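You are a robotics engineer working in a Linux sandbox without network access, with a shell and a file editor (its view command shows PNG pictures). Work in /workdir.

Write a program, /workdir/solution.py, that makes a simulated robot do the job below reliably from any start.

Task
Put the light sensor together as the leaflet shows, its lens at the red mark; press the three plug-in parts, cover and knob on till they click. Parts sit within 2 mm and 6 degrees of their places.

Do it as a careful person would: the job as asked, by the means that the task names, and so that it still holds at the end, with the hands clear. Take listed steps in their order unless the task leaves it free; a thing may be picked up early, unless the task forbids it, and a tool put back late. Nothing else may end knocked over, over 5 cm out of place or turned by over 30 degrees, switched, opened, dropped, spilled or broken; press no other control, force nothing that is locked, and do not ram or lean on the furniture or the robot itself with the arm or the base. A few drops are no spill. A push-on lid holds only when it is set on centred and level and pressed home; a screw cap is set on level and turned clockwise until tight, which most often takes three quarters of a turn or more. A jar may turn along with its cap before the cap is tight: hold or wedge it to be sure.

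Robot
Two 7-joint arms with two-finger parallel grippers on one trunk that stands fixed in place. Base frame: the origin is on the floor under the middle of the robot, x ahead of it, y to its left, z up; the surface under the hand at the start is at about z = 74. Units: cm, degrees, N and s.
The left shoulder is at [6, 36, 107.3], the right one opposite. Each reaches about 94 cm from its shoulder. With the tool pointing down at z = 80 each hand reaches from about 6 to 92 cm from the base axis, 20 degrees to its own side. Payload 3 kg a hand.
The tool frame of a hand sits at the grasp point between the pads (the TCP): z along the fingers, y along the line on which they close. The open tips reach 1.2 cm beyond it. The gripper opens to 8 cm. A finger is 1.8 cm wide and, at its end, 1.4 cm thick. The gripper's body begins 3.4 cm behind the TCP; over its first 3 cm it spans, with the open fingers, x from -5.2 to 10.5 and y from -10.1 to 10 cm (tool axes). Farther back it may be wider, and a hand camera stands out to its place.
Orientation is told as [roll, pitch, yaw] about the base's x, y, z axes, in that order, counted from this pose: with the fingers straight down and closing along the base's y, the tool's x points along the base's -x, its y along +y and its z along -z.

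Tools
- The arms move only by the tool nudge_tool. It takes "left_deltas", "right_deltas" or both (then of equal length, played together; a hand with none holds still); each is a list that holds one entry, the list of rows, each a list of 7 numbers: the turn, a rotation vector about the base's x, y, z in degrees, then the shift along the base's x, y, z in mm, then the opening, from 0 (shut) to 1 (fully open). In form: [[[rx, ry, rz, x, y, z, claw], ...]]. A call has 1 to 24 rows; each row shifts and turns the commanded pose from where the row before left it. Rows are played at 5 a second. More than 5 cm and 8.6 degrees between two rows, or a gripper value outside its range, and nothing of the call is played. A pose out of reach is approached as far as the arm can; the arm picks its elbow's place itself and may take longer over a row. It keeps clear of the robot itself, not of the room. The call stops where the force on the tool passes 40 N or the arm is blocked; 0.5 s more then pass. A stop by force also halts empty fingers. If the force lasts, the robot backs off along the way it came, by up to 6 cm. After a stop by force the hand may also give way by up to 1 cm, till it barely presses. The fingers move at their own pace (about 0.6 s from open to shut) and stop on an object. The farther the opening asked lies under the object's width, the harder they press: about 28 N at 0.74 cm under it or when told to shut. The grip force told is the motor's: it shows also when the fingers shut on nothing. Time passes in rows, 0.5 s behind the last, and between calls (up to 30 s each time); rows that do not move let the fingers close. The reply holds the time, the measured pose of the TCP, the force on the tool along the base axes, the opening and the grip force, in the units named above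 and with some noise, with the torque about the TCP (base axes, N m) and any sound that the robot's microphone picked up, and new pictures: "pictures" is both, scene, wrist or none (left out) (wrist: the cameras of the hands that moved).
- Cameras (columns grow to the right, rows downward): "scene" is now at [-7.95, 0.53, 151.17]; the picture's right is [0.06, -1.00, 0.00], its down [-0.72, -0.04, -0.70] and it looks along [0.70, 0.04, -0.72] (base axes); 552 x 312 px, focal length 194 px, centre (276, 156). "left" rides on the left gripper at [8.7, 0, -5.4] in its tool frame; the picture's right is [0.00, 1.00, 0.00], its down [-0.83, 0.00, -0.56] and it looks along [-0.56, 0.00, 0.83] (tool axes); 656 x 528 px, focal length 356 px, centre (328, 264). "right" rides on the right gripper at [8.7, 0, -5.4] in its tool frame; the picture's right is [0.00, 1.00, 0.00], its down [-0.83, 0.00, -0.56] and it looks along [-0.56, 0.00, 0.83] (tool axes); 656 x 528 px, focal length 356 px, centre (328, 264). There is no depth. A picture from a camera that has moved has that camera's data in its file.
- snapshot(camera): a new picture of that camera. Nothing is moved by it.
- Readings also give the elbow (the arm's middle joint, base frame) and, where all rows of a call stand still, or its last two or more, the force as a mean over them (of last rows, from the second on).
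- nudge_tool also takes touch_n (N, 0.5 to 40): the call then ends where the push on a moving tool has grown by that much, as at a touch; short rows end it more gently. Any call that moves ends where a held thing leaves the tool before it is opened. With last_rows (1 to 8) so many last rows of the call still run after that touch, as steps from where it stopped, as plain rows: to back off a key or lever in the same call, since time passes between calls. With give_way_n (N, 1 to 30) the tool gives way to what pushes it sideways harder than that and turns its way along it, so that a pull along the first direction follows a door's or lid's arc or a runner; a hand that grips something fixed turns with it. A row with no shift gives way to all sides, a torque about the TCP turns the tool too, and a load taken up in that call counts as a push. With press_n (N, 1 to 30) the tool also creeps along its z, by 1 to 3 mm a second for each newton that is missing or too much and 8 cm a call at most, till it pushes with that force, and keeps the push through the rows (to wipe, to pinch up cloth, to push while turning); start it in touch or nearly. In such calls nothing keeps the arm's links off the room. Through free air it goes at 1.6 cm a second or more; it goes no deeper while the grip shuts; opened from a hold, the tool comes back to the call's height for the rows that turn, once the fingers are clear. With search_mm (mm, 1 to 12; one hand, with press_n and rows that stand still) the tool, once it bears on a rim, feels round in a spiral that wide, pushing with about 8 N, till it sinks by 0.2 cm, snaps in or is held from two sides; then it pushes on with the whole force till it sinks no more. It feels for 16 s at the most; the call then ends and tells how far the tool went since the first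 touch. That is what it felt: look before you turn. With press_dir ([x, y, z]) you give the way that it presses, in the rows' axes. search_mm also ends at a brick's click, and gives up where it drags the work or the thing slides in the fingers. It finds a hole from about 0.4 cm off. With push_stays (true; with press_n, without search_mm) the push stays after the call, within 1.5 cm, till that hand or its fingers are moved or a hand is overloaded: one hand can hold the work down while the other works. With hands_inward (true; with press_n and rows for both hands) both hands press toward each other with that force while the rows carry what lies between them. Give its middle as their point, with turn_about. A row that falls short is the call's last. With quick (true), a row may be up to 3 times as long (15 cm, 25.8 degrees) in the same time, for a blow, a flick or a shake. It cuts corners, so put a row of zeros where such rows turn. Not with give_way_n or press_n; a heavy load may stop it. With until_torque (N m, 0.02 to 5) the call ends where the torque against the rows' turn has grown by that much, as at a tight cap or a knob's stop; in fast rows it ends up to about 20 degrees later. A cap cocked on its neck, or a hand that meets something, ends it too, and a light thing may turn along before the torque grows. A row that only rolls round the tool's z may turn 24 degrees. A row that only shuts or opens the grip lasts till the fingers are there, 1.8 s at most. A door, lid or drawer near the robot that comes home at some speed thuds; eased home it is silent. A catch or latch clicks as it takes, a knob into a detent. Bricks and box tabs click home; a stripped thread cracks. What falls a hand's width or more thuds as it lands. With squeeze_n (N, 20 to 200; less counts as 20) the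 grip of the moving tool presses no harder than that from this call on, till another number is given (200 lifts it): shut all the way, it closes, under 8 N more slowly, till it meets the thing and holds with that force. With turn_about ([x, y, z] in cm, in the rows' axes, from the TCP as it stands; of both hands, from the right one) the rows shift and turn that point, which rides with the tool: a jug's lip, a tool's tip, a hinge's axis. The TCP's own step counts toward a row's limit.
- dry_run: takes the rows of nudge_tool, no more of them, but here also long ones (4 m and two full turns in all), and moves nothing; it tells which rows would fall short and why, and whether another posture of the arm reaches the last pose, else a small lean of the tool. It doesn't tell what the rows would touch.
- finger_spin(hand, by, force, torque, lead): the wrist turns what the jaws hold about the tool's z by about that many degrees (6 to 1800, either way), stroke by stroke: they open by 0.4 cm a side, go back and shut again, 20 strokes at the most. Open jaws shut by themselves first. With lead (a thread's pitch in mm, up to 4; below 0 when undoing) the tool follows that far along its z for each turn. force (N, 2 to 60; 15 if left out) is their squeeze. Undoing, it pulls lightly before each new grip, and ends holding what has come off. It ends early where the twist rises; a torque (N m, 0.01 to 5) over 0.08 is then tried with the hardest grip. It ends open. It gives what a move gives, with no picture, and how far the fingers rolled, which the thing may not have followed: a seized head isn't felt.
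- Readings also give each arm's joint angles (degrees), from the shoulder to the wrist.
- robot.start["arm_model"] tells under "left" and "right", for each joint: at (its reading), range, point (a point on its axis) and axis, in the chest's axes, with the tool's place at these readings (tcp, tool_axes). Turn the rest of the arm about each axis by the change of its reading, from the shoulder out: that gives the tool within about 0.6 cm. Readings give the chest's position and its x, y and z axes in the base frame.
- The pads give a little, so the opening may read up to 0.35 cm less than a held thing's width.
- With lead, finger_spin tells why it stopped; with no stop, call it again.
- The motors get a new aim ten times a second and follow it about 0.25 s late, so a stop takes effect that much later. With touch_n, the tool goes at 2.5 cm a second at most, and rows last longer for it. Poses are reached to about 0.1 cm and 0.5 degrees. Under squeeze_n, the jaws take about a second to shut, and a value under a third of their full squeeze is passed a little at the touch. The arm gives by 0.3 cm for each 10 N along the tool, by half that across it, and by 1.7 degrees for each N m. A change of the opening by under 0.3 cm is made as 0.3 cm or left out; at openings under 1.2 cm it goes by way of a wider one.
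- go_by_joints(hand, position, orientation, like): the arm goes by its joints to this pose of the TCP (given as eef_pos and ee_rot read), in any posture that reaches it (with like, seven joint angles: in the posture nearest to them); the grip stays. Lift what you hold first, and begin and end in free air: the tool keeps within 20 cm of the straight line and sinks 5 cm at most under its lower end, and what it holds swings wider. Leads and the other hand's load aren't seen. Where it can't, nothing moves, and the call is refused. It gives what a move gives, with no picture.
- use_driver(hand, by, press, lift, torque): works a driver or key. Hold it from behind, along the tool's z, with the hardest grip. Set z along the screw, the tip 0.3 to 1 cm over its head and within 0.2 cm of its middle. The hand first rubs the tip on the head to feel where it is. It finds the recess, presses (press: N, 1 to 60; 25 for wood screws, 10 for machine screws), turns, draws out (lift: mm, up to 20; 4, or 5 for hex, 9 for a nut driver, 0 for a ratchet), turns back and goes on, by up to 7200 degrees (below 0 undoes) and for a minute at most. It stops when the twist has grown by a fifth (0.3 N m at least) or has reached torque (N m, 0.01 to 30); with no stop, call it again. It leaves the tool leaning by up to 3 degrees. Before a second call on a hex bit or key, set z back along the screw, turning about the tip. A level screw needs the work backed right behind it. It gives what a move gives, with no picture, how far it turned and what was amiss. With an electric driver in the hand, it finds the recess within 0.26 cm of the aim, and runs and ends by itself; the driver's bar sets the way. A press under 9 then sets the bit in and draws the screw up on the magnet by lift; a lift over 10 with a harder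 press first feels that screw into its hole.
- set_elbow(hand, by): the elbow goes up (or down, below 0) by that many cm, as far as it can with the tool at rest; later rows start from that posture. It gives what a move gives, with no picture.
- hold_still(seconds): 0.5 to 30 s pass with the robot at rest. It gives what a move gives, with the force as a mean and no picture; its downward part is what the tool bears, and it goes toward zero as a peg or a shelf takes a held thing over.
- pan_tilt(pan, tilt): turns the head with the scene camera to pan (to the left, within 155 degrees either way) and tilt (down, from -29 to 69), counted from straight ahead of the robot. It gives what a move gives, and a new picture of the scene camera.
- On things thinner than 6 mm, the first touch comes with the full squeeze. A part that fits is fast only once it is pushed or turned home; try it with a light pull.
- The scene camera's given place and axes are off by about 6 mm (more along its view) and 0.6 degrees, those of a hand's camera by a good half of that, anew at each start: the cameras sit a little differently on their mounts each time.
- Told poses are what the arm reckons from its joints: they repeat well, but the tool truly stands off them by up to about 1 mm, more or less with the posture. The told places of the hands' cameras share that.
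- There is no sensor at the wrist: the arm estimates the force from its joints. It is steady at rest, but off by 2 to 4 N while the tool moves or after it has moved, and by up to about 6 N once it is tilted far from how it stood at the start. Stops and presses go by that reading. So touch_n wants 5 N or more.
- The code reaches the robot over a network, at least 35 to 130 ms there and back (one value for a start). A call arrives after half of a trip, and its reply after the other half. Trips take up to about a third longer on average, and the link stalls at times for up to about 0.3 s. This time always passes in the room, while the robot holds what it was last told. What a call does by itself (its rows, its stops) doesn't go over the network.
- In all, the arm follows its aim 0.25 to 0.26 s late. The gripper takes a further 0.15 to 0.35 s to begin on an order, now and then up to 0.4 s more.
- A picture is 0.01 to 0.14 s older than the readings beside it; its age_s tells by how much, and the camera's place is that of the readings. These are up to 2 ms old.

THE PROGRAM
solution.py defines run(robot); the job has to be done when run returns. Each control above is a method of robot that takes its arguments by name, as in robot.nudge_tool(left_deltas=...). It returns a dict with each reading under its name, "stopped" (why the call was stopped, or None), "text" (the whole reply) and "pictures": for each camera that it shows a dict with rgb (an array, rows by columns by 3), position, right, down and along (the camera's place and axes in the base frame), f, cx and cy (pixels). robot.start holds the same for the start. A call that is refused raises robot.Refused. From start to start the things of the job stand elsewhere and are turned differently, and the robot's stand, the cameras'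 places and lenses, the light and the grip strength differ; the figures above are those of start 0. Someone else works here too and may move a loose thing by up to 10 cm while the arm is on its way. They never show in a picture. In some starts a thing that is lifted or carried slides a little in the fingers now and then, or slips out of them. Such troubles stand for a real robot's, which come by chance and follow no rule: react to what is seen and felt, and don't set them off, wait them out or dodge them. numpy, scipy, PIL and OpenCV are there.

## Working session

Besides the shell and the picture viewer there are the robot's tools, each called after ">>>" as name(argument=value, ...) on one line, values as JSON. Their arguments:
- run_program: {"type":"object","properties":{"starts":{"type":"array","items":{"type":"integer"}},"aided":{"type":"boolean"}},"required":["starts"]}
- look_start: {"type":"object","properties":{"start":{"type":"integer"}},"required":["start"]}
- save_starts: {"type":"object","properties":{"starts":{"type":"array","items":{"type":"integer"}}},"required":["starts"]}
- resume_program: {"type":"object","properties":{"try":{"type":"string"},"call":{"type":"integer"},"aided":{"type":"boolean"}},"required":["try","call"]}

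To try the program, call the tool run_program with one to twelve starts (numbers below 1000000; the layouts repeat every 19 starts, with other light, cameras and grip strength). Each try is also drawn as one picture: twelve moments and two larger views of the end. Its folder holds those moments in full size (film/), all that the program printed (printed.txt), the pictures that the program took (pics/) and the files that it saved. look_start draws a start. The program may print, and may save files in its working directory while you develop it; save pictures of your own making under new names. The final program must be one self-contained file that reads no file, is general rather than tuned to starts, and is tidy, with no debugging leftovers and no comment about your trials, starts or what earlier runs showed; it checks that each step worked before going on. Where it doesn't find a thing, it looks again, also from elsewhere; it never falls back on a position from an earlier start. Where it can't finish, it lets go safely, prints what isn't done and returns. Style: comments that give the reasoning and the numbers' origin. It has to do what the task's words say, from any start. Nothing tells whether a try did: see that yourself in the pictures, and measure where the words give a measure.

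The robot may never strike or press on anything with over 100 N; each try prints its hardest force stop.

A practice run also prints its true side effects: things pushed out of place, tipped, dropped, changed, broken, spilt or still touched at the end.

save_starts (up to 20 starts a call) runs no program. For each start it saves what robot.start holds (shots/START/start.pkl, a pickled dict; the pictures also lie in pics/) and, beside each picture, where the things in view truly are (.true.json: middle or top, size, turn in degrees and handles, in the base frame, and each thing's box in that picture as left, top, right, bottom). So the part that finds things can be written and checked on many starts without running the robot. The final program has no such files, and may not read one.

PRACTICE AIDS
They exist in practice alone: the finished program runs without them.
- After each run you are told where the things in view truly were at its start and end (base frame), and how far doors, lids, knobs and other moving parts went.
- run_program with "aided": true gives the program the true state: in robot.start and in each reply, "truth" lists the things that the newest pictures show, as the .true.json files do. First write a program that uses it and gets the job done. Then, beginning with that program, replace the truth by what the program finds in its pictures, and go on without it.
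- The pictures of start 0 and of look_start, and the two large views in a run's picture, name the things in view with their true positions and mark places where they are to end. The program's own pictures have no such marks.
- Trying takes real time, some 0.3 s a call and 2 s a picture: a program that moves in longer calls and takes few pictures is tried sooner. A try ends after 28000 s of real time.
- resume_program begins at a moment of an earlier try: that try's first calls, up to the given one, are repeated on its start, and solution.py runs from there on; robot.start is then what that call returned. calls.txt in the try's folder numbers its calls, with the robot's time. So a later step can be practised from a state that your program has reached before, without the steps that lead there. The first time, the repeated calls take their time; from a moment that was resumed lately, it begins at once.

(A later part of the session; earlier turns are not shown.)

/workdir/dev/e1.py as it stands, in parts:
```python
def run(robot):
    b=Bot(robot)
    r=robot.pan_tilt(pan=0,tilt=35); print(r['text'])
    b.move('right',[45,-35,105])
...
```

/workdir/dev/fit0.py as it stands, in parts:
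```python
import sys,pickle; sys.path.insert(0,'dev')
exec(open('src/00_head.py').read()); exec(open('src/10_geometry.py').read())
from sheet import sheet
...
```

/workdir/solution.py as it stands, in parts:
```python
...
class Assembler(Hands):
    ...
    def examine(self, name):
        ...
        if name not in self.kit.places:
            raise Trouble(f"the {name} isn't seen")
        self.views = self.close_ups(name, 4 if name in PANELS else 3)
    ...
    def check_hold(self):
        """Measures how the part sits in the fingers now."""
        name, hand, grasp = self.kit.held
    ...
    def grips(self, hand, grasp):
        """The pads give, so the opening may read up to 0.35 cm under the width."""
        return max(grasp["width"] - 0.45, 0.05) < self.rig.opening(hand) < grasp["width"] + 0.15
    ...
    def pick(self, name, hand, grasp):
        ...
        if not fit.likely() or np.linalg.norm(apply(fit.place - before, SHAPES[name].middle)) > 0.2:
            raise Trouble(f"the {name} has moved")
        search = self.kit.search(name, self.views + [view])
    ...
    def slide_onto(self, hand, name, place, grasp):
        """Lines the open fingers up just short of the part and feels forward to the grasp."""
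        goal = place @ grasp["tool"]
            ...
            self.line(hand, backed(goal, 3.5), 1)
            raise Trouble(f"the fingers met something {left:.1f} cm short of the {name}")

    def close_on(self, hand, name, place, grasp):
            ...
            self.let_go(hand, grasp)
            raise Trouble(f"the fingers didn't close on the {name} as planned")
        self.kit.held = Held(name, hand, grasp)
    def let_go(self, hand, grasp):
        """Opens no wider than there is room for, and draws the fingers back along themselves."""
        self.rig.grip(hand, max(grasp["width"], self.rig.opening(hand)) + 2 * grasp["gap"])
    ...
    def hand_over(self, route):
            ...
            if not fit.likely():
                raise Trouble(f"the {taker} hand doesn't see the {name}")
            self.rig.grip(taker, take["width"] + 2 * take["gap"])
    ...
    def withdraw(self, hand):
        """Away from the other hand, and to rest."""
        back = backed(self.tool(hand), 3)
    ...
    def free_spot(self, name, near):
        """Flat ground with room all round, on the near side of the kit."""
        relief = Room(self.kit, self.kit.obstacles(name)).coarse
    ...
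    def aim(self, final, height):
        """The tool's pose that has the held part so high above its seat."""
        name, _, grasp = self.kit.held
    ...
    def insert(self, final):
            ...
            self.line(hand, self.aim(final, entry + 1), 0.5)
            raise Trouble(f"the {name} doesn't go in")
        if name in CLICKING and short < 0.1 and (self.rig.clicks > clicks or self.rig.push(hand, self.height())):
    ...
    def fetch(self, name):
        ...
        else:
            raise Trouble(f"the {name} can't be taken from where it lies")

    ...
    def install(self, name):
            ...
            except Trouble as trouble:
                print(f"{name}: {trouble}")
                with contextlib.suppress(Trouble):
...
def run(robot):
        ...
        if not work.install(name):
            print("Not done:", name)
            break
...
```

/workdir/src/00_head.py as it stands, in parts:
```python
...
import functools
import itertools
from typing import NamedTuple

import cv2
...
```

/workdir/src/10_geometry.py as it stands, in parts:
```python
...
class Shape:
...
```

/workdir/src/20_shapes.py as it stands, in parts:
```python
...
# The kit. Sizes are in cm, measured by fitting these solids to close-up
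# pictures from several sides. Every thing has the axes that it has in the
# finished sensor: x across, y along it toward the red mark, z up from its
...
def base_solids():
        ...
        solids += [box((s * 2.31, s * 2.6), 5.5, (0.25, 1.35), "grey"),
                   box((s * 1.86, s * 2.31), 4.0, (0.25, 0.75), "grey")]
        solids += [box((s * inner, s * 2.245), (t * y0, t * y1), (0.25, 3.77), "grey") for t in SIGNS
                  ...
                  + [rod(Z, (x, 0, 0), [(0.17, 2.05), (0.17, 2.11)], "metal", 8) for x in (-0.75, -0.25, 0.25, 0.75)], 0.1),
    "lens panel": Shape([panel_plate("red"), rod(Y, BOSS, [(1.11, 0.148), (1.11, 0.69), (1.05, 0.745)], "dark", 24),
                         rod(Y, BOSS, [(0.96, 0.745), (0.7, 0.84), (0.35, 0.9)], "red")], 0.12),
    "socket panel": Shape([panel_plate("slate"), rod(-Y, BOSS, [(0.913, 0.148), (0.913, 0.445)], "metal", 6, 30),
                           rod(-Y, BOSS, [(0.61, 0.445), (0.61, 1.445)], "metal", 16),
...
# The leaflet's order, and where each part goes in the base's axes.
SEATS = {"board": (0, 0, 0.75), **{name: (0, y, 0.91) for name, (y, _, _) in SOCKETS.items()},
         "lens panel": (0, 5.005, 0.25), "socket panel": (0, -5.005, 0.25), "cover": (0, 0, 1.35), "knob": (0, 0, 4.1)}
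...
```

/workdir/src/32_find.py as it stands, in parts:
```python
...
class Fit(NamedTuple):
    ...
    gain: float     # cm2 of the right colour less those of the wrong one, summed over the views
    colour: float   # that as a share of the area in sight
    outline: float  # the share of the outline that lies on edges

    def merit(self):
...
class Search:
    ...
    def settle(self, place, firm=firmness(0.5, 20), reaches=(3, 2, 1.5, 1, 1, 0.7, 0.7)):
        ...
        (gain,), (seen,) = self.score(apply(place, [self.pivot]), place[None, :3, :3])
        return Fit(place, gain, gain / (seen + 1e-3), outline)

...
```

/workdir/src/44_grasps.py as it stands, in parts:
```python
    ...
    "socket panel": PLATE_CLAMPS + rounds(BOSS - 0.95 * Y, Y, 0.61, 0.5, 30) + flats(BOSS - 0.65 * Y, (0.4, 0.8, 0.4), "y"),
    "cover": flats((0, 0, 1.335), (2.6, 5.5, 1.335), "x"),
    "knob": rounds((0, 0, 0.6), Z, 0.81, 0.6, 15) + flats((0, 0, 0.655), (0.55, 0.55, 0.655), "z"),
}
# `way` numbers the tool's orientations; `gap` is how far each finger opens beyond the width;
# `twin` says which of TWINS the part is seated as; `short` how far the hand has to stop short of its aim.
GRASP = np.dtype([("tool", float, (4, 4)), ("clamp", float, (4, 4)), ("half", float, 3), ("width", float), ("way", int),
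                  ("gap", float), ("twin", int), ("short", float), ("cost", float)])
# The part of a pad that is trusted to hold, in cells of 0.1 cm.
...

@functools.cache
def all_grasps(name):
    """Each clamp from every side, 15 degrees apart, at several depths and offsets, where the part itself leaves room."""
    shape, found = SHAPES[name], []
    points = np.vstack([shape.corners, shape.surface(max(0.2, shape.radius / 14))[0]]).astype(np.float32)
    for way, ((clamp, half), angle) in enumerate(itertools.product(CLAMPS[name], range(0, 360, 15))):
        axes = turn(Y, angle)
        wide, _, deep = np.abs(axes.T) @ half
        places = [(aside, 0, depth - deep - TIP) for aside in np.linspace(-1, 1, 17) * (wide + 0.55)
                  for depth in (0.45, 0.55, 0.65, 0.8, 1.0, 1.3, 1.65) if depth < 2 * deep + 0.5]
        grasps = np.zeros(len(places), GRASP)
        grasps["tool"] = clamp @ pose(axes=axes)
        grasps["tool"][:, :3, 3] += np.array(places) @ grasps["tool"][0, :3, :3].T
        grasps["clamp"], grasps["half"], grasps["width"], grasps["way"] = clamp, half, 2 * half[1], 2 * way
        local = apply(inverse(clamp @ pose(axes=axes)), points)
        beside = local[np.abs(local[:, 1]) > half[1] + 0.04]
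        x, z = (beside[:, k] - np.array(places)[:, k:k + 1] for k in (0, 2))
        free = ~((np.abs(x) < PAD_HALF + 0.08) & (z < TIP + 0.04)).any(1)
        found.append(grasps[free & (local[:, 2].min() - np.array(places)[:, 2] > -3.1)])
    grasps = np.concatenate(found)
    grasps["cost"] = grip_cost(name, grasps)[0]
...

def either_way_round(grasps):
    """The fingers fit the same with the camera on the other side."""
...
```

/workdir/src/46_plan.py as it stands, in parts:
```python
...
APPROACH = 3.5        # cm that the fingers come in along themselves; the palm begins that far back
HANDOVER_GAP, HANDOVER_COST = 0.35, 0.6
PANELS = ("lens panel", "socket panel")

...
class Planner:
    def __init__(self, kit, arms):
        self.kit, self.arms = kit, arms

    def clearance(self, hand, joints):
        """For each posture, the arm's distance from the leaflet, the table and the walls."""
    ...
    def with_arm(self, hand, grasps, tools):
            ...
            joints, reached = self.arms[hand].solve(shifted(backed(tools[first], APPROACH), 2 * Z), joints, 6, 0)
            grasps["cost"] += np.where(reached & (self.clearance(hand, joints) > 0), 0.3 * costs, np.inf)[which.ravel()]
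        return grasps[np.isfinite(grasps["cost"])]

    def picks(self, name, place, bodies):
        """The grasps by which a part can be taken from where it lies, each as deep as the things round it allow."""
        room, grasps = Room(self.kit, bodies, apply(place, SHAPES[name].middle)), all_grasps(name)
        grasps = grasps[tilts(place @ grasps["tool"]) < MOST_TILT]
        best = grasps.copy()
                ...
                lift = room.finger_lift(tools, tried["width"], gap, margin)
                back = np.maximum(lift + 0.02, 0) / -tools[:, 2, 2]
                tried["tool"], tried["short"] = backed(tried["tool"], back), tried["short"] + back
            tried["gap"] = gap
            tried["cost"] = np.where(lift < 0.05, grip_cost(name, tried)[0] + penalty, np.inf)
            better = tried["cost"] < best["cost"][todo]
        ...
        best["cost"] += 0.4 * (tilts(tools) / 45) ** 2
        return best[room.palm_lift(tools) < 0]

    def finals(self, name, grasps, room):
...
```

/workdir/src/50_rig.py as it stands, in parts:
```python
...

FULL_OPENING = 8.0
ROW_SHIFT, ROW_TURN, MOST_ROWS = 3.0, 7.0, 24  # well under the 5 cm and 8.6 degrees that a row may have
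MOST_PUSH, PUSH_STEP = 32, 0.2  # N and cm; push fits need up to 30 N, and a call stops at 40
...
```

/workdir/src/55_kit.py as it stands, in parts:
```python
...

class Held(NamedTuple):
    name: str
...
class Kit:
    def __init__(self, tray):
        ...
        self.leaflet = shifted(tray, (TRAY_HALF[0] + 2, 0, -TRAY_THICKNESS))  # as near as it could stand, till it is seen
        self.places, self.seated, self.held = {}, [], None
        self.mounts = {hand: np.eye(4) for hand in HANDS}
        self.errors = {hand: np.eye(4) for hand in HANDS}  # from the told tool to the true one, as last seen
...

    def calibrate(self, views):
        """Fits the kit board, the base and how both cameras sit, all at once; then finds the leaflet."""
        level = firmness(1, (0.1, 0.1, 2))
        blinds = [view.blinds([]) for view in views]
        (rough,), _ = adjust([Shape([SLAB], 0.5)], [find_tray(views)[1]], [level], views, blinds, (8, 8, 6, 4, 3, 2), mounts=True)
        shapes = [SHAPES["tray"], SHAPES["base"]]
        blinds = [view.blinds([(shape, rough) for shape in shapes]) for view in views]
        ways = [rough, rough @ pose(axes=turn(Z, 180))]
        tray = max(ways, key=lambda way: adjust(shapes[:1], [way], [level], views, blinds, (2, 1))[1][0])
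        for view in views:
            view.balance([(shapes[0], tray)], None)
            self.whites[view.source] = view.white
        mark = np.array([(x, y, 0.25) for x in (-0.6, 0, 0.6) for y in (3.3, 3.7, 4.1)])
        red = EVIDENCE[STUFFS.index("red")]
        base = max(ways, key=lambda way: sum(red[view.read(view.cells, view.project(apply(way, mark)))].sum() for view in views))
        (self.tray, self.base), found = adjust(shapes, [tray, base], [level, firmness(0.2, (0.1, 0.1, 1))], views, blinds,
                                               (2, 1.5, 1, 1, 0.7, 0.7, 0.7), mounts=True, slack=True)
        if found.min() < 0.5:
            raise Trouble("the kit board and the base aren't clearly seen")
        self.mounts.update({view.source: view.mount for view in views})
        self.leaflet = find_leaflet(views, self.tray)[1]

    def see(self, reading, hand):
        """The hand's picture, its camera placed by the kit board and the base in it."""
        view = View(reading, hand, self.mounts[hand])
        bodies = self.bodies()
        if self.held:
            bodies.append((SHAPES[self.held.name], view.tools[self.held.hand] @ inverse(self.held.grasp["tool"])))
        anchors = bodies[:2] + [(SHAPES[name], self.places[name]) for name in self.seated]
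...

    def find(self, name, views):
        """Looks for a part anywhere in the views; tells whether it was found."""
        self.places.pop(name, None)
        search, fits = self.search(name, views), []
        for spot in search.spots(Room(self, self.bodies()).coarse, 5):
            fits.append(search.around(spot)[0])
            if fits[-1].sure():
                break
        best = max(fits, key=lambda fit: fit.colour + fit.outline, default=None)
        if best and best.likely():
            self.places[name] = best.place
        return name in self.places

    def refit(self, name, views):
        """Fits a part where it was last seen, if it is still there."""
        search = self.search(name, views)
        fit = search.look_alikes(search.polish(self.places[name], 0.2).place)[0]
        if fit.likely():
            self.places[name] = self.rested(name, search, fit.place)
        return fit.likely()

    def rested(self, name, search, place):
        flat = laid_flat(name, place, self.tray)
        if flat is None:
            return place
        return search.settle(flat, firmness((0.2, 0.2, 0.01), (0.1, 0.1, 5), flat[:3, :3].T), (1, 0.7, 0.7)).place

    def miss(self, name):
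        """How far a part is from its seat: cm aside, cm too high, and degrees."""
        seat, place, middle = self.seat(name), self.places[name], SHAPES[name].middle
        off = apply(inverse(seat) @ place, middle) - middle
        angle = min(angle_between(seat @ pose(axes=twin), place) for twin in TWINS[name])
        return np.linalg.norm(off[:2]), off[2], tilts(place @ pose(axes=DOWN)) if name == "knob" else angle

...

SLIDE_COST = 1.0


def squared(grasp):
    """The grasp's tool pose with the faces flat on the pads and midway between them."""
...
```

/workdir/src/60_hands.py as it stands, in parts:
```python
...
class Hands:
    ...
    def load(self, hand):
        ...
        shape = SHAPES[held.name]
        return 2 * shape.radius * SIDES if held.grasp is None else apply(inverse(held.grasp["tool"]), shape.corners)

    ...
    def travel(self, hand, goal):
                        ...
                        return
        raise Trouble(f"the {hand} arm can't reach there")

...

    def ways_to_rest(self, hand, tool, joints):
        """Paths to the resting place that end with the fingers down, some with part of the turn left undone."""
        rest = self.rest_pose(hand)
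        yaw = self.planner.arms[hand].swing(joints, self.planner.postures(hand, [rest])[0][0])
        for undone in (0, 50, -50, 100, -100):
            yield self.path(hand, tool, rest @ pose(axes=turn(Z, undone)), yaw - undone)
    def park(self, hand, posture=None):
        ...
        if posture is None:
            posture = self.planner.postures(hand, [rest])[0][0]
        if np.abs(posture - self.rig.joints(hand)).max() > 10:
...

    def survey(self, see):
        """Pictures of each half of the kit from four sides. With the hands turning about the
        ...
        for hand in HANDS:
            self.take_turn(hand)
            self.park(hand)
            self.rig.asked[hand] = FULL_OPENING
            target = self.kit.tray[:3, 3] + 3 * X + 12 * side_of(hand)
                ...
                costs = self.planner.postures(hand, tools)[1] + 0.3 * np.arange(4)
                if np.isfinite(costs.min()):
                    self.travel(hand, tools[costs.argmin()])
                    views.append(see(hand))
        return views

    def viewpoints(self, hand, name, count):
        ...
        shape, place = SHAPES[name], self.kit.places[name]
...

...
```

View /workdir/dev/o.png

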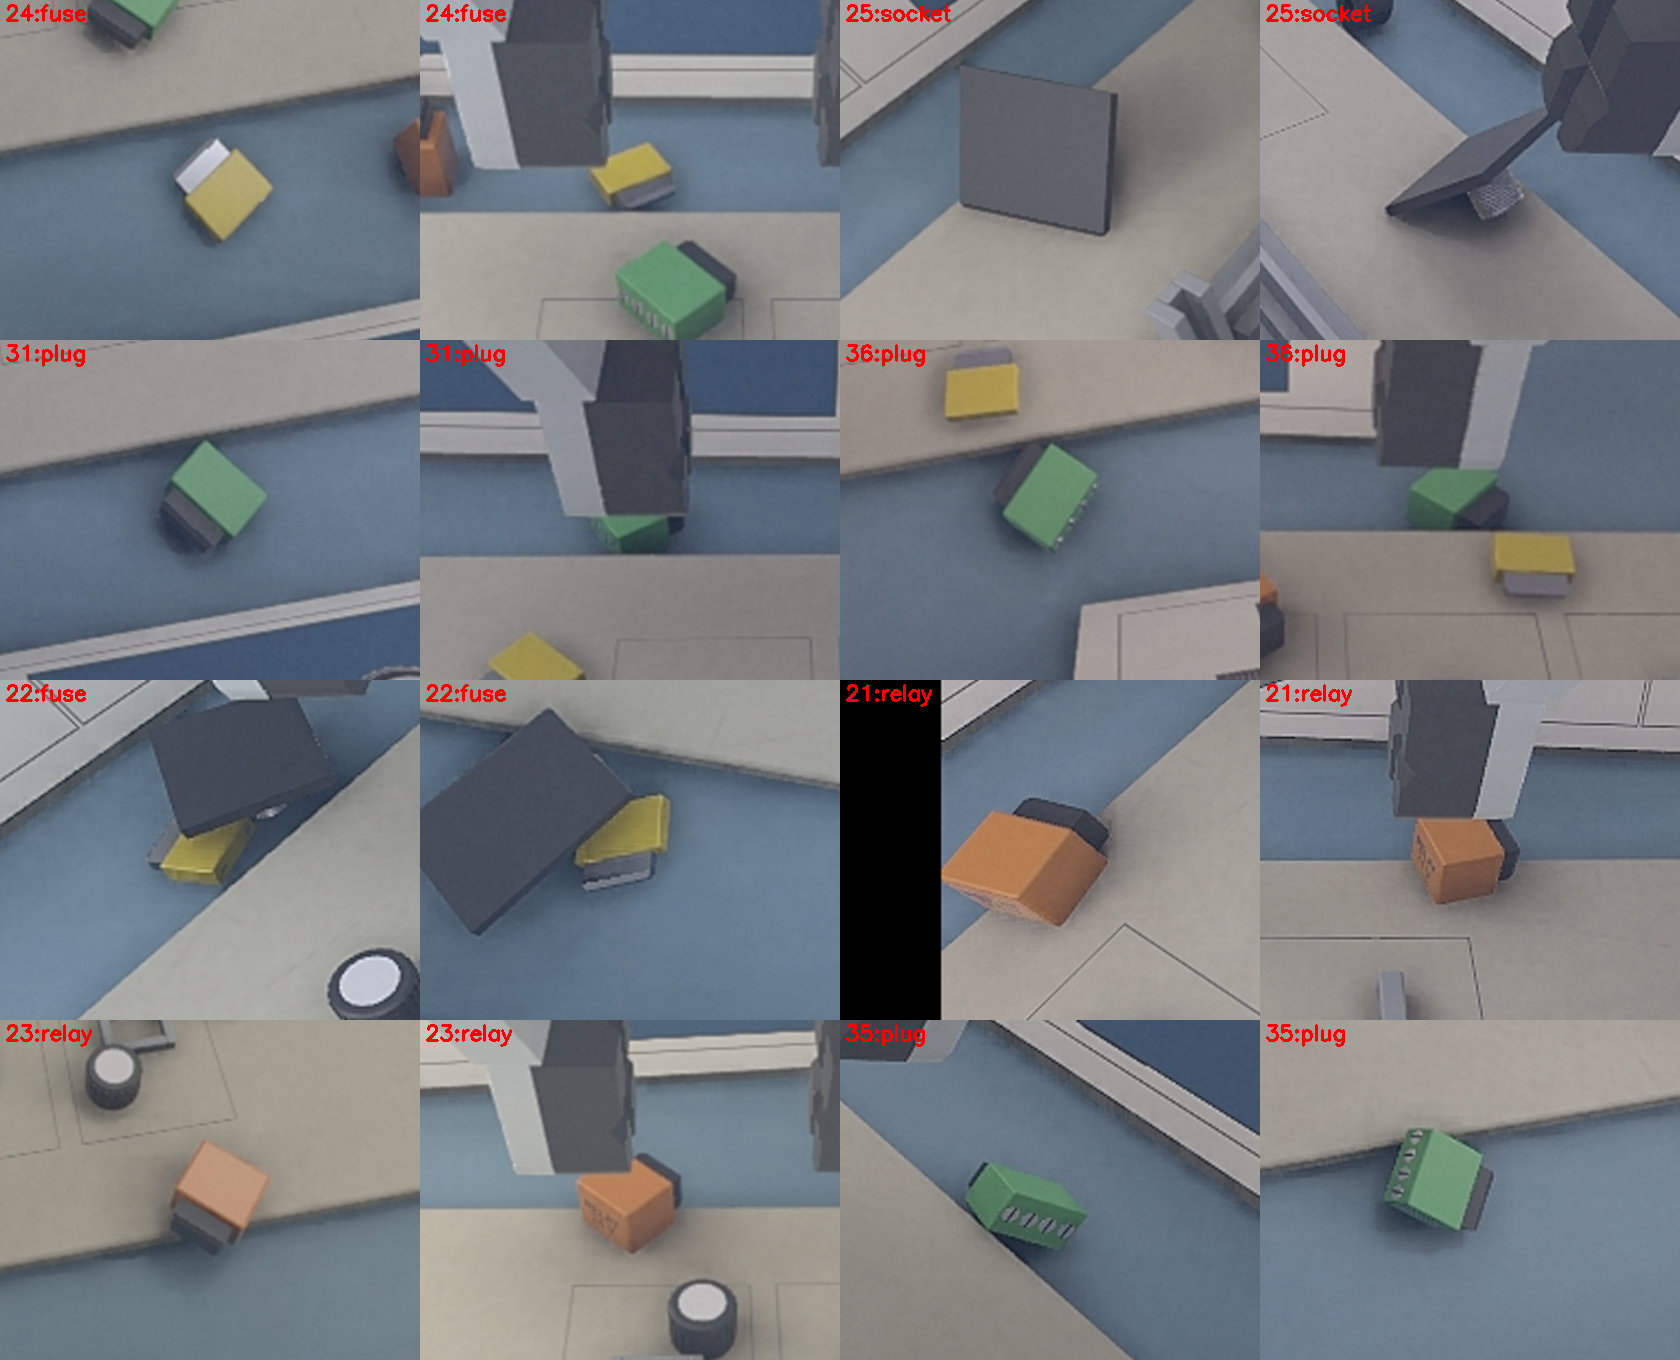

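```bash
cd /workdir; cat > /tmp/e.py <<'EOF'
exec(open('/workdir/dev/sub.py').read())
sub('00_head.py',("import itertools\n","import itertools\nfrom collections import Counter\n"))
sub('20_shapes.py',
('(0.25, 0.75), "grey")]','(0.25, 0.79), "grey")]'),
('SEATS = {"board": (0, 0, 0.75), **{name: (0, y, 0.91)','SEATS = {"board": (0, 0, 0.79), **{name: (0, y, 0.96)'))
sub('44_grasps.py',
('''    "cover": flats((0, 0, 1.335), (2.6, 5.5, 1.335), "x"),
''','''    "cover": flats((0, 0, 1.335), (2.6, 5.5, 1.335), "x") + [flats((s * 2.3, 0, 1.335), (0.3, 5.5, 1.335), "z")[0] for s in SIGNS],
'''),
('''# `twin` says which of TWINS the part is seated as; `short` how far the hand has to stop short of its aim.
''','''# `twin` says which of TWINS the part is seated as; `short` how far the hand has to stop short of its aim;
# `vague` that the part may sit anyhow between the fingers.
'''),
('("short", float), ("cost", float)])','("short", float), ("vague", bool), ("cost", float)])'),
('''@functools.cache
def all_grasps(name):
''','''def grasps_on(name, clamps):
'''),
("itertools.product(CLAMPS[name], range","itertools.product(clamps, range"),
('''def either_way_round(''','''@functools.cache
def all_grasps(name):
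    return grasps_on(name, CLAMPS[name])


def pinches(name, place):
    """Grasps across the middle of a lying part at any angle to its faces; it turns as the fingers close."""
    clamps = []
    for yaw in range(0, 180, 10):
        axes = turn(Z, yaw)
        corners = apply(place, SHAPES[name].corners) @ axes
        low, high = corners.min(0), corners.max(0)
        if high[1] - low[1] < 7:
            clamps.append((inverse(place) @ pose(axes @ (low + high) / 2, axes), np.r_[0.8, (high - low)[1:] / 2]))
    grasps = grasps_on(name, clamps)
    grasps["way"], grasps["vague"] = grasps["way"] + 2 * 24 * len(CLAMPS[name]), True
    return grasps[np.abs((np.linalg.inv(grasps["clamp"]) @ grasps["tool"] @ (0, 0, TIP / 2, 1))[:, 0]) < 0.45]


def either_way_round('''))
sub('46_plan.py',
('''        self.kit, self.arms = kit, arms
''','''        self.kit, self.arms = kit, arms
        self.failures = Counter()  # for the part in work: how often each (hand, way) went wrong
'''),
('''0.3 * costs, np.inf)[which.ravel()]
''','''0.3 * costs, np.inf)[which.ravel()]
            grasps["cost"] += [FAILURE_COST * self.failures[hand, way] for way in grasps["way"]]
'''),
('HANDOVER_GAP, HANDOVER_COST = 0.35, 0.6\n','HANDOVER_GAP, HANDOVER_COST, FAILURE_COST = 0.35, 0.6, 0.7\n'),
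('''    def picks(self, name, place, bodies):
        """The grasps by which a part can be taken from where it lies, each as deep as the things round it allow."""
        room, grasps = Room(self.kit, bodies, apply(place, SHAPES[name].middle)), all_grasps(name)
''','''    def picks(self, name, place, grasps, bodies):
        """For each hand, those grasps by which it can take a part from its place, as deep as the things round it allow."""
        room = Room(self.kit, bodies, apply(place, SHAPES[name].middle))
'''),
("np.maximum(lift + 0.02, 0)","np.maximum(lift + 0.06, 0)"),
("np.where(lift < 0.05, grip","np.where(lift < 0.02, grip"),
('''        return best[room.palm_lift(tools) < 0]
''','''        best = best[room.palm_lift(tools) < 0]
        return {hand: self.with_arm(hand, best, place @ best["tool"]) for hand in HANDS}
'''))
sub('32_find.py',
('''    colour: float   # that as a share of the area in sight
    outline: float  # the share of the outline that lies on edges
''','''    seen: float     # cm2 in sight, summed likewise
    outline: float  # the share of the outline that lies on edges

    @property
    def colour(self):
        return self.gain / (self.seen + 1e-3)
'''),
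("Fit(place, gain, gain / (seen + 1e-3), outline)","Fit(place, gain, seen, outline)"))
s=open('/workdir/src/55_kit.py').read()
a=s.index("    def calibrate("); b=s.index("    def see(")
s=s[:a]+'''    def calibrate(self, views):
        """Fits the kit board, the base and how both cameras sit, all at once; then finds the leaflet."""
        level, shapes = firmness(1, (0.1, 0.1, 2)), [SHAPES["tray"], SHAPES["base"]]
        blinds = [view.blinds([]) for view in views]
        (rough,), _ = adjust([Shape([SLAB], 0.5)], [find_tray(views)[1]], [level], views, blinds, (8, 8, 6, 4, 3, 2), mounts=True)
        blinds = [view.blinds([(shape, rough) for shape in shapes]) for view in views]
        ways = [rough, rough @ pose(axes=turn(Z, 180))]
        tray = max(ways, key=lambda way: adjust(shapes[:1], [way], [level], views, blinds, (2, 1))[1][0])
        for view in views:
            view.balance([(shapes[0], tray)], None)
            self.whites[view.source] = view.white
        if self.calibrated:  # parts may hide the red mark by now
            base = min(ways, key=lambda way: angle_between(way, self.base))
        else:
            mark = np.array([(x, y, 0.25) for x in (-0.6, 0, 0.6) for y in (3.3, 3.7, 4.1)])
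            red = EVIDENCE[STUFFS.index("red")]
            base = max(ways, key=lambda way: sum(red[view.read(view.cells, view.project(apply(way, mark)))].sum() for view in views))
        built = {name: inverse(self.base) @ self.places[name] for name in self.seated}
        bodies = [*zip(shapes, (tray, base)), *((SHAPES[name], base @ place) for name, place in built.items())]
        (tray, base), found = adjust(shapes, [tray, base], [level, firmness(0.2, (0.1, 0.1, 1))], views,
                                     [view.blinds(bodies) for view in views], (2, 1.5, 1, 1, 0.7, 0.7, 0.7), mounts=True, slack=True)
        if found[0] < 0.5 or (found[1] < 0.5 and not built):
            raise Trouble("the kit board and the base aren't clearly seen")
        self.tray, self.base, self.leaflet, self.calibrated = tray, base, find_leaflet(views, tray)[1], True
        self.places.update({name: base @ place for name, place in built.items()})
        self.mounts.update({view.source: view.mount for view in views})

'''+s[b:]
a=s.index("    def find(self"); b=s.index("    def rested(")
s=s[:a]+'''    def find(self, name, views):
        """Looks for a part anywhere in the views, but for spots that a closer look has ruled out."""
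        self.places.pop(name, None)
        search, fits = self.search(name, views), []
        for spot in search.spots(Room(self, self.bodies()).coarse, 5):
            if all(np.linalg.norm(spot - empty) > 2 for part, empty in self.ruled_out if part == name):
                fits.append(search.around(spot)[0])
                if fits[-1].sure():
                    break
        best = max(filter(Fit.likely, fits), key=Fit.merit, default=None)
        if best:
            self.places[name] = best.place
        return name in self.places

    def refit(self, name, views):
        """Fits a part about where it was last seen; tells whether it is still there."""
        search = self.search(name, views)
        fit = search.look_alikes(search.polish(self.places[name], 0.2).place)[0]
        if not fit.sure():
            fit = max(fit, search.around(apply(self.places[name], search.pivot))[0], key=Fit.merit)
        if fit.likely():
            self.places[name] = self.rested(name, search, fit.place)
        return fit.likely()

    def has_gone(self, name, views):
        """For a part that the views weren't aimed at: only good sight of the bare spot counts."""
        fit = self.search(name, views).settle(self.places[name], firmness(0.1, 3), (2, 1))
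        return fit.seen > SHAPES[name].radius ** 2 and fit.colour < 0

    def middle(self, name):
        return apply(self.places[name], SHAPES[name].middle)

'''+s[b:]
s=s.replace('''        self.places, self.seated, self.held = {}, [], None
''','''        self.places, self.seated, self.held, self.ruled_out = {}, [], None, []
        self.calibrated = False
''').replace('''SLIDE_COST = 1.0


''','').replace('''class Held(NamedTuple):''','''SLIDE_COST = 1.0  # cm of edge that have to speak for a part having slid 1 cm or turned 10 degrees in the fingers


class Held(NamedTuple):''')
open('/workdir/src/55_kit.py','w').write(s)
sub('60_hands.py',("if held.grasp is None else","if held.grasp[\"vague\"] else"),
('''    def viewpoints(self, hand, name, count):
        """Tool poses from which the camera sees most of a part, from directions well apart."""
        shape, place = SHAPES[name], self.kit.places[name]
''','''    def viewpoints(self, hand, shape, place, count):
        """Tool poses from which the camera sees most of a body, from directions well apart."""
'''),
('''    def close_ups(self, name, count, hand=None):
        hand = hand or ("left" if self.kit.places[name][1, 3] > 0 else "right")
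        self.take_turn(hand)
        self.rig.asked[hand], views = FULL_OPENING, []
        for tool in self.viewpoints(hand, name, count):
            self.travel(hand, tool)
            views.append(self.look(hand))
        if not views:
            raise Trouble(f"no view of the {name}")
        return views
''','''    def close_ups(self, shape, place, count):
        """By the hand that is over the kit already, unless the body lies well on the other one's side."""
        hand = max(HANDS, key=lambda hand: place[:3, 3] @ side_of(hand) + 12 * (not self.rests(hand)))
        self.take_turn(hand)
        self.rig.asked[hand], views = FULL_OPENING, []
        for tool in self.viewpoints(hand, shape, place, count):
            with contextlib.suppress(OutOfReach):
                self.travel(hand, tool)
                views.append(self.look(hand))
        if not views:
            raise Trouble("no close view is within reach")
        return views
'''),
('''raise Trouble(f"the {hand} arm can't reach there")''','''raise OutOfReach(f"the {hand} arm can't reach there")'''),
('''    def ways_to_rest(''','''    def rests(self, hand):
        return np.linalg.norm((self.tool(hand) - self.rest_pose(hand))[:3, 3]) < 3

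    def ways_to_rest('''),
('''        rest = self.rest_pose(hand)
        if np.linalg.norm((self.tool(hand) - rest)[:3, 3]) > 3:
''','''        if not self.rests(hand):
'''),
("posture = self.planner.postures(hand, [rest])[0][0]","posture = self.planner.postures(hand, [self.rest_pose(hand)])[0][0]"),
('''    def survey(self, see):''','''    def survey(self):'''),
('''                if np.isfinite(costs.min()):
                    self.travel(hand, tools[costs.argmin()])
                    views.append(see(hand))
''','''                with contextlib.suppress(OutOfReach):
                    self.travel(hand, tools[costs.argmin()])
                    views.append(View(self.rig.picture(hand), hand, self.kit.mounts[hand]))
'''),
('''            self.take_turn(hand)
            self.park(hand)
''','''            self.take_turn(hand)
'''))
sub('50_rig.py',('''FULL_OPENING = 8.0
''','''class OutOfReach(Trouble):
    """The arm has no way to a pose; it hasn't touched anything."""


FULL_OPENING = 8.0
'''))
EOF
python /tmp/e.py
cat > src/70_work.py <<'EOF'


# --------------------------------------------------------------------------
# The work
# --------------------------------------------------------------------------

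TOUCH = 6   # N; the force reading is off by up to 4 N while the tool moves
CLICKING = (*SOCKETS, "cover", "knob")
# How far above its seat a part first meets what guides it in.
ENTRY = {"board": 0.7, **dict.fromkeys(SOCKETS, 0.6), "lens panel": 3.52, "socket panel": 3.52, "cover": 2.42, "knob": 0.85}
# Where fingertips press a part home (in its own axes), the line they close on, and their opening.
# The fuse is pressed off its middle, clear of the taller trimmer; the cover on both sides of the shaft.
PRESSES = {"board": ((0, 0, 4.2), X, 0), "relay": ((0, 0, 2.3), X, 0), "fuse": ((0, -0.3, 1.9), X, 0), "plug": ((0, 0, 2.1), X, 0),
           "lens panel": ((0, 0, 3.46), Y, 0), "socket panel": ((0, 0, 3.46), Y, 0), "cover": ((0, 0, 2.67), Y, 3.0),
           "knob": ((0, 0, 1.3), X, 0)}
MOST_ROUTE_COST = 5.5  # about that of two fingertip holds in a tight spot; beyond it a part is better laid out first
MOST_STEPS = 30        # for one part; without troubles it takes three to seven


class Assembler(Hands):
    def __init__(self, rig, kit):
        super().__init__(rig, kit)
        self.views, self.resting, self.trying = [], None, None
        self.clicked, self.pressed, self.moved = set(), Counter(), Counter()

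    # ---- finding

    def loose(self):
        return [name for name in MAIN_STUFF if name not in self.kit.seated]

    def look_around(self):
        """Finds everything afresh. A part that hides under another only shows once that one is known, hence two rounds."""
        views = self.survey()
        self.kit.calibrate(views)
        for name in self.loose():
            if name in self.kit.places and not self.kit.search(name, views).settle(self.kit.places[name], reaches=(1, 0.7)).likely():
                del self.kit.places[name]
        for name in 2 * self.loose():
            if name not in self.kit.places:
                self.kit.find(name, views)

    def hunt(self, name):
        """Looks over the whole kit for a part, then closely into the base and round the parts that might hide it."""
        self.look_around()
        for shape, place in [(SHAPES["base"], self.kit.base)] + [
                (SHAPES[other], self.kit.places[other]) for other in self.loose() if other in self.kit.places]:
            if name in self.kit.places or self.kit.find(name, self.close_ups(shape, place, 3)):
                return
        self.kit.ruled_out.clear()
        raise Trouble(f"the {name} isn't seen")

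    def examine(self, name):
        """Close pictures of a part, wherever it is now; they also show whether its neighbours have stayed."""
        if name not in self.kit.places:
            self.hunt(name)
        spot = self.kit.middle(name)
        self.views = self.close_ups(SHAPES[name], self.kit.places[name], 4 if name in PANELS else 3)
        if not self.kit.refit(name, self.views) and not self.kit.find(name, self.views):
            self.kit.ruled_out.append((name, spot))
        if name not in self.kit.places or np.linalg.norm(self.kit.middle(name) - spot) > 3:
            raise Trouble(f"the {name} isn't where it was thought to be")
        for other in self.loose():
            if other != name and other in self.kit.places and self.kit.has_gone(other, self.views):
                self.kit.find(other, self.views)

    def check_hold(self):
        """Measures how the part sits in the fingers now."""
        name, hand, grasp = self.kit.held
        view = self.look(hand)
        if self.rig.opening(hand) < SHUT:
            self.lay_below_hand()
            raise Trouble(f"the {name} has slipped out of the {hand} hand")
        grasp["vague"] |= not self.grips(hand, grasp)
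        if not grasp["vague"]:
            self.kit.held = Held(name, hand, self.kit.measure_hold(name, grasp, view))

    def grips(self, hand, grasp):
        """The pads give, so the opening may read up to 0.35 cm under the width."""
        return max(0 if grasp["vague"] else grasp["width"] - 0.45, SHUT) <= self.rig.opening(hand) < grasp["width"] + 0.15

    def lay_below_hand(self):
        """The held part has been let go or lost: it will be looked for straight below."""
        name, hand, grasp = self.kit.held
        place = self.tool(hand) @ inverse(grasp["tool"])
        lift = Room(self.kit, self.kit.bodies()).coarse.lift(apply(place, SHAPES[name].corners), 0)
        self.kit.places[name], self.kit.held = shifted(place, lift * Z), None
        self.kit.ruled_out.clear()

    # ---- picking up, handing over, putting down

    def pick(self, name, hand, grasp):
        self.take_turn(hand)
        self.trying, self.rig.asked[hand] = (hand, grasp["way"]), min(grasp["width"] + 2 * grasp["gap"] + 2, FULL_OPENING)
        self.travel(hand, backed(self.kit.places[name] @ grasp["tool"], APPROACH))
        view = self.look(hand)
        before, search = self.kit.places[name], self.kit.search(name, [view])
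        fit = search.settle(before, firmness(0.1, 3), (3, 2, 1, 0.7))
        hidden = fit.seen < 0.3 * SHAPES[name].radius ** 2
        if not hidden and (fit.colour < 0.1 or np.linalg.norm(apply(fit.place - before, SHAPES[name].middle)) > 0.2):
            raise Trouble(f"the {name} has moved")
        search = self.kit.search(name, self.views + [view])
        place = self.kit.places[name] = self.kit.rested(name, search, search.settle(before, firmness(0.1, 3), (1, 0.7)).place)
        self.rig.grip(hand, grasp["width"] + 2 * grasp["gap"])
        self.slide_onto(hand, name, place, grasp)
        self.close_on(hand, name, place, grasp)
        self.resting = self.kit.places.pop(name)
        lift = Room(self.kit, self.kit.obstacles()).hand_lift(self.tool(hand)[None], grasp["width"], self.load(hand))[0]
        self.line(hand, shifted(self.tool(hand), Z * np.clip(lift + CLEARANCE, 2, 5)), 0.5)
        self.check_hold()

    def slide_onto(self, hand, name, place, grasp):
        """Lines the open fingers up just short of the part and feels forward to the grasp."""
        goal = place @ grasp["tool"]
        clear = TIP + 0.3 - apply(inverse(grasp["tool"]), SHAPES[name].corners)[:, 2].min()
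        self.exactly(hand, backed(goal, min(clear, APPROACH)))
        ahead = goal[:3, 2] * ((goal - self.tool(hand))[:3, 3] @ goal[:3, 2])
        left = self.rig.probe(hand, ahead, TOUCH, 0.15)
        if left > 0.2:
            self.line(hand, backed(goal, APPROACH), 1)
            raise Trouble(f"the fingers met something {left:.1f} cm short of the {name}")

    def close_on(self, hand, name, place, grasp):
        grasp = grasp.copy()
        grasp["tool"] = inverse(place) @ self.tool(hand)
        self.rig.grip(hand, 0)
        if not self.grips(hand, grasp):
            self.let_go(hand, grasp)
            raise Trouble(f"the fingers didn't close on the {name} as planned")
        self.kit.held = Held(name, hand, grasp)

    def let_go(self, hand, grasp):
        """Opens no wider than there is room for, and draws the fingers back along themselves."""
        self.rig.grip(hand, max(grasp["width"], self.rig.opening(hand)) + 2 * grasp["gap"])
        self.line(hand, backed(self.tool(hand), APPROACH), 0.7)

    def hand_over(self, route):
        name, giver, _ = self.kit.held
        taker, take = other_hand(giver), route.final.copy()
        self.trying, take["gap"] = (taker, take["way"]), HANDOVER_GAP
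        self.travel(giver, route.meeting @ self.kit.held.grasp["tool"])
        self.check_hold()
        give = self.kit.held.grasp
        give["gap"], place = HANDOVER_GAP, self.tool(giver) @ inverse(give["tool"])
        if give["vague"] or fingers_apart(np.array([give]), np.array([take]), SWEEP_SKIN)[0] < 0.03:
            self.trying = None
            raise Trouble(f"the {name} has slid in the {giver} hand")
        # The taker comes in from its own side and judges the part by pictures of its own, a few cm apart.
        stage = backed(place @ take["tool"], 6)
        self.rig.asked[taker] = min(take["width"] + 3, FULL_OPENING)
        try:
            self.travel(taker, shifted(stage, 14 * side_of(taker)))
            views = []
            for tool in (stage @ pose(3 * Y), stage @ pose(-3 * Y), stage @ pose(3.5 * Z)):
                self.line(taker, tool, 2)
                views.append(self.look(taker))
            search = self.kit.search(name, views)
            fits = [search.settle(start, firmness(0.15, 2.5), (4, 3, 2, 1.5, 1, 0.7, 0.7)) for start in (place, shifted(place, -0.3 * Z))]
            fit = max(fits, key=Fit.merit)
            if not fit.likely():
                raise Trouble(f"the {taker} hand doesn't see the {name}")
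            self.rig.grip(taker, take["width"] + 2 * take["gap"])
            self.slide_onto(taker, name, fit.place, take)
            self.close_on(taker, name, fit.place, take)
        except Trouble:
            self.withdraw(taker)
            raise
        self.resting = None
        self.let_go(giver, give)
        self.withdraw(giver)
        self.check_hold()

    def withdraw(self, hand):
        """Away from the other hand, and to rest."""
        if not self.rests(hand):
            back = backed(self.tool(hand), 3)
            self.rig.follow(hand, [self.told(hand, back), self.told(hand, shifted(back, 14 * side_of(hand)))])
        self.park(hand)

    def free_spot(self, name, near):
        """Flat ground with room all round, on the near side of the kit."""
        relief = Room(self.kit, self.kit.obstacles(name)).coarse
        flat = cv2.morphologyEx(relief.heights, cv2.MORPH_GRADIENT, np.ones((3, 3), np.uint8)) < 0.05
        room = cv2.distanceTransform(flat.astype(np.uint8), cv2.DIST_L2, 5) * relief.cell
        spots = np.stack([*(np.indices(room.shape) * relief.cell + relief.corner[:, None, None]), relief.heights], -1)
        x, y, z = np.moveaxis(spots - self.kit.tray[:3, 3], -1, 0)
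        worth = np.minimum(room, SHAPES[name].radius + 3) - 0.03 * np.linalg.norm(spots - near, axis=-1)
        worth[(x < -18) | (x > 2) | (np.abs(y) > 20) | (z > 0.1)] = -np.inf
        return spots[np.unravel_index(worth.argmax(), worth.shape)]

    def put_down(self):
        """Sets the held part on a free spot, as it lay before or else with the fingers straight down.

        Of the ways to turn it there, one is taken that leaves it easy to take up from its top."""
        name, hand, grasp = self.kit.held
        self.take_turn(hand)
        spot = self.free_spot(name, self.tool(hand)[:3, 3])
        axes = DOWN if self.resting is None else self.resting[:3, :3] @ grasp["tool"][:3, :3]
        middle = apply(inverse(grasp["tool"]), SHAPES[name].middle)
        tools = np.array([pose(spot, turn(Z, yaw) @ axes) @ pose(-middle) for yaw in range(0, 360, 30)])
        tools[:, 2, 3] += Room(self.kit, self.kit.obstacles()).hand_lift(tools, grasp["width"], self.load(hand)) + CLEARANCE
        goal = tools[self.planner.postures(hand, tools, self.rig.joints(hand))[1].argmin()]
        self.travel(hand, goal)
        self.rig.probe(hand, (spot[2] - goal[2, 3]) * Z, TOUCH, 0.15)
        self.lay_below_hand()
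        self.moved[name] += 1
        grasp["gap"] = 0.6
        self.let_go(hand, grasp)

    # ---- seating

    def aim(self, final, height):
        """The tool's pose that has the held part so high above its seat."""
        name, _, grasp = self.kit.held
        if grasp["vague"]:
            raise Trouble(f"the {name} has turned in the fingers")
        return self.kit.seat(name) @ pose(height * Z, TWINS[name][final["twin"]]) @ grasp["tool"]

    def height(self):
        name, hand, grasp = self.kit.held
        return (inverse(self.kit.seat(name)) @ self.tool(hand) @ inverse(grasp["tool"]))[2, 3]

    def insert(self, final):
        name, hand, _ = self.kit.held
        entry, short, clicks = ENTRY[name], final["short"], self.rig.clicks
        self.take_turn(hand)
        self.trying = hand, final["way"]
        self.travel(hand, self.aim(final, max(entry, 3) + 1))
        self.check_hold()
        for attempt in range(3):
            self.exactly(hand, self.aim(final, entry + 0.3))
            self.check_hold()
            self.exactly(hand, self.aim(final, entry + 0.2))
            self.rig.probe(hand, -Z * (self.height() - short + 0.15), TOUCH + 2)
            if self.height() > entry - 0.2 and attempt:
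                self.rig.play(hand, np.zeros((2, 6)), press_n=8, press_dir=[0, 0, -1], search_mm=3)
                self.rig.probe(hand, 0.1 * Z, TOUCH)
            if self.height() < entry - 0.2:
                break
        else:
            self.line(hand, self.aim(final, entry + 1), 0.5)
            raise Trouble(f"the {name} doesn't go in")
        if name in CLICKING and short < 0.1 and (self.rig.clicks > clicks or self.rig.push(hand, self.height())):
            self.clicked.add(name)
        grasp = self.kit.held.grasp
        grasp["gap"] = final["gap"]
        self.kit.places[name], self.kit.held = self.kit.seat(name) @ pose(axes=TWINS[name][final["twin"]]), None
        self.let_go(hand, grasp)

    def press_home(self, name):
        spot, closing, opening = PRESSES[name]
        seat, high = self.kit.seat(name), max(self.kit.miss(name)[1], 0)
        tools = backed(np.array([seat @ pose(spot, tool_axes(-Z, s * closing)) for s in SIGNS]), TIP + high + 0.5)
        costs = np.array([self.planner.postures(hand, tools, self.rig.joints(hand))[1] + self.rests(hand) for hand in HANDS])
        k, way = np.unravel_index(costs.argmin(), costs.shape)
        hand, tool = HANDS[k], tools[way]
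        self.take_turn(hand)
        self.rig.asked[hand] = opening
        self.travel(hand, shifted(tool, 2 * Z))
        self.look(hand)
        self.exactly(hand, tool)
        if name not in CLICKING:
            self.rig.probe(hand, -Z * (high + 1.5), 2 * TOUCH)
        elif self.rig.push(hand, high + 0.5):
            self.clicked.add(name)
        self.pressed[name] += 1
        self.line(hand, shifted(tool, 2 * Z), 1)

    # ---- deciding

    def holds(self, name, grasps=None):
        place = self.kit.places[name]
        return self.planner.picks(name, place, all_grasps(name) if grasps is None else grasps, self.kit.obstacles(name))

    def lay_out(self, name, holds):
        """Takes a part up to move it to a free spot, by a pinch at any angle if no grasp on its faces is good."""
        pinched = self.holds(name, pinches(name, self.kit.places[name]))
        options = [(grasp["cost"] + 1.5 * grasp["vague"], hand, grasp) for choice in (holds, pinched)
                   for hand, grasps in choice.items() for grasp in np.sort(grasps, order="cost")[:1]]
        if options:
            self.pick(name, *min(options, key=lambda option: option[0])[1:])
            self.put_down()
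        return bool(options)

    def neighbours(self, name):
        """The loose parts near one, nearest first, each with its distance from it and whether it lies on top."""
        points, found = apply(self.kit.places[name], skin(SHAPES[name], 0.3)), []
        for other in set(self.loose()) & set(self.kit.places) - {name}:
            shape, place = SHAPES[other], self.kit.places[other]
            distance = shape.distance(apply(inverse(place), points)).min()
            above = shape.hides(apply(inverse(place), points), apply(inverse(place), points.mean(0) + 100 * Z))
            found.append((distance, other, above.mean() > 0.1))
        return sorted(found)

    def fetch(self, name):
        """Takes a part up for its seat. Where that goes badly, it or what is in the way is moved to a free spot first."""
        neighbours = self.neighbours(name)
        blockers = [other for _, other, on_top in neighbours if on_top and self.moved[other] < 2]
        if not blockers:
            holds = self.holds(name)
            route = self.planner.route(name, holds, self.kit.obstacles(name))
            if route and route.cost < MOST_ROUTE_COST + 2 * self.moved[name]:
                return self.pick(name, route.hand, route.grasp)
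            if self.lay_out(name, holds):
                return
            blockers = [other for distance, other, _ in neighbours if distance < 6]
        for other in sorted(blockers, key=self.moved.__getitem__):
            self.examine(other)
            if self.lay_out(other, self.holds(other)):
                return
        raise Trouble(f"the {name} can't be taken from where it lies")

    def carry_on(self):
        name, hand, grasp = self.kit.held
        grasps = np.array([grasp])
        grasps["cost"] = np.minimum(grip_cost(name, grasps)[0], 4)
        route = self.planner.route(name, {hand: grasps}, self.kit.obstacles())
        if route is None:
            self.put_down()
        elif route.meeting is None:
            self.insert(route.final)
        else:
            self.hand_over(route)

    def attend(self, name):
        """Looks at a part that no hand holds, and then counts it seated, presses it home or fetches it."""
        self.examine(name)
        aside, high, angle = self.kit.miss(name)
        # The task allows 0.2 cm and 6 degrees; without a click to go by, some of that is kept for the pictures' error.
        share = 1 if name in self.clicked else 0.7
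        home = max(aside / 0.2, high / 0.2, angle / 6) < share
        if home and (name not in CLICKING or name in self.clicked or self.pressed[name] > 1):
            self.kit.seated.append(name)
        elif aside < 0.25 and high < ENTRY[name] - 0.1 and angle < 8 and self.pressed[name] < 3:
            self.press_home(name)
        else:
            self.pressed[name] = 0
            self.clicked.discard(name)
            self.fetch(name)

    def install(self, name):
        """Takes one step after another toward seating a part, each by what was last seen; tells whether it is seated."""
        self.planner.failures.clear()
        troubles = 0
        for _ in range(MOST_STEPS):
            try:
                self.trying, held = None, self.kit.held
                if not self.kit.calibrated or (troubles >= 3 and not held):
                    troubles = 0
                    self.look_around()
                elif not held:
                    self.attend(name)
                elif held.name != name or held.grasp["vague"] or troubles >= 2:
                    self.put_down()
                else:
                    self.carry_on()
                troubles = 0
            except Trouble as trouble:
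                print(f"{name}: {trouble}")
                troubles += 1
                self.planner.failures[self.trying] += 1
                with contextlib.suppress(Trouble):
                    if self.kit.held:
                        self.check_hold()
            if name in self.kit.seated:
                return True
        return False

    def stand_clear(self):
        with contextlib.suppress(Trouble):
            if self.kit.held:
                self.put_down()
        for hand in sorted(HANDS, key=self.rests):
            with contextlib.suppress(Trouble):
                self.park(hand)


def first_sight(rig):
    """The kit board's rough place, from the pictures at the start or else from others with the head turned."""
    views = [View(rig.now, source) for source in rig.now["pictures"]]
    for pan in (25, -25, 0):
        score, tray = find_tray(views)
        if score > 0.3:
            return tray
        rig.call("pan_tilt", pan=pan, tilt=50)
        views.append(View(rig.now, "scene"))


def run(robot):
    rig = Rig(robot)
    tray = first_sight(rig)
    if tray is None:
        print("Not done: the kit isn't seen, so nothing was put together.")
        return
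    work = Assembler(rig, Kit(tray))
    done = list(itertools.takewhile(work.install, SEATS))
    work.stand_clear()
    if len(done) < len(SEATS):
        print("Not done:", ", ".join(list(SEATS)[len(done):]))
EOF
python - <<'EOF'
exec(open('/workdir/dev/sub.py').read())
sub('50_rig.py',("FULL_OPENING = 8.0\n","FULL_OPENING, SHUT = 8.0, 0.05  # cm; empty fingers read less than SHUT\n"))
EOF
grep -h "grip " runs/012*/log.txt | awk '{print $6}' | sort -n | uniq -c | tr '\n' ' '; grep -h -o "left_grip_width[^,]*" runs/012_start37/calls.txt | head -3; head -c 600 runs/012_start37/calls.txt
```

```text
      1 0.18       1 1.31       4 1.33       1 1.34       1 1.37       2 1.39       4 1.43       1 1.44       2 1.45       2 1.78       2 1.8       1 1.81       1 1.9       3 1.92       1 1.93       1 2.07       1 2.48 1 4.3 s nudge_tool
2 5.1 s go_by_joints
3 8.3 s nudge_tool
4 9.0 s go_by_joints
5 9.2 s dry_run
6 13.9 s nudge_tool
7 14.8 s nudge_tool
8 15.0 s dry_run
9 18.4 s nudge_tool
10 19.3 s nudge_tool
11 19.5 s dry_run
12 23.0 s nudge_tool
13 24.0 s nudge_tool
14 24.1 s dry_run
15 27.8 s nudge_tool
16 28.8 s nudge_tool
17 33.4 s nudge_tool
18 37.9 s go_by_joints
19 37.9 s dry_run
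20 42.5 s nudge_tool
21 43.4 s nudge_tool
22 43.6 s dry_run
23 46.9 s nudge_tool
24 47.9 s nudge_tool
25 48.0 s dry_run
26 51.6 s nudge_tool
27 52.5 s nudge_tool
28 52.6 s dry_run
29 56.4 s nudge_tool
30 57.3 s nudge_tool
31
```

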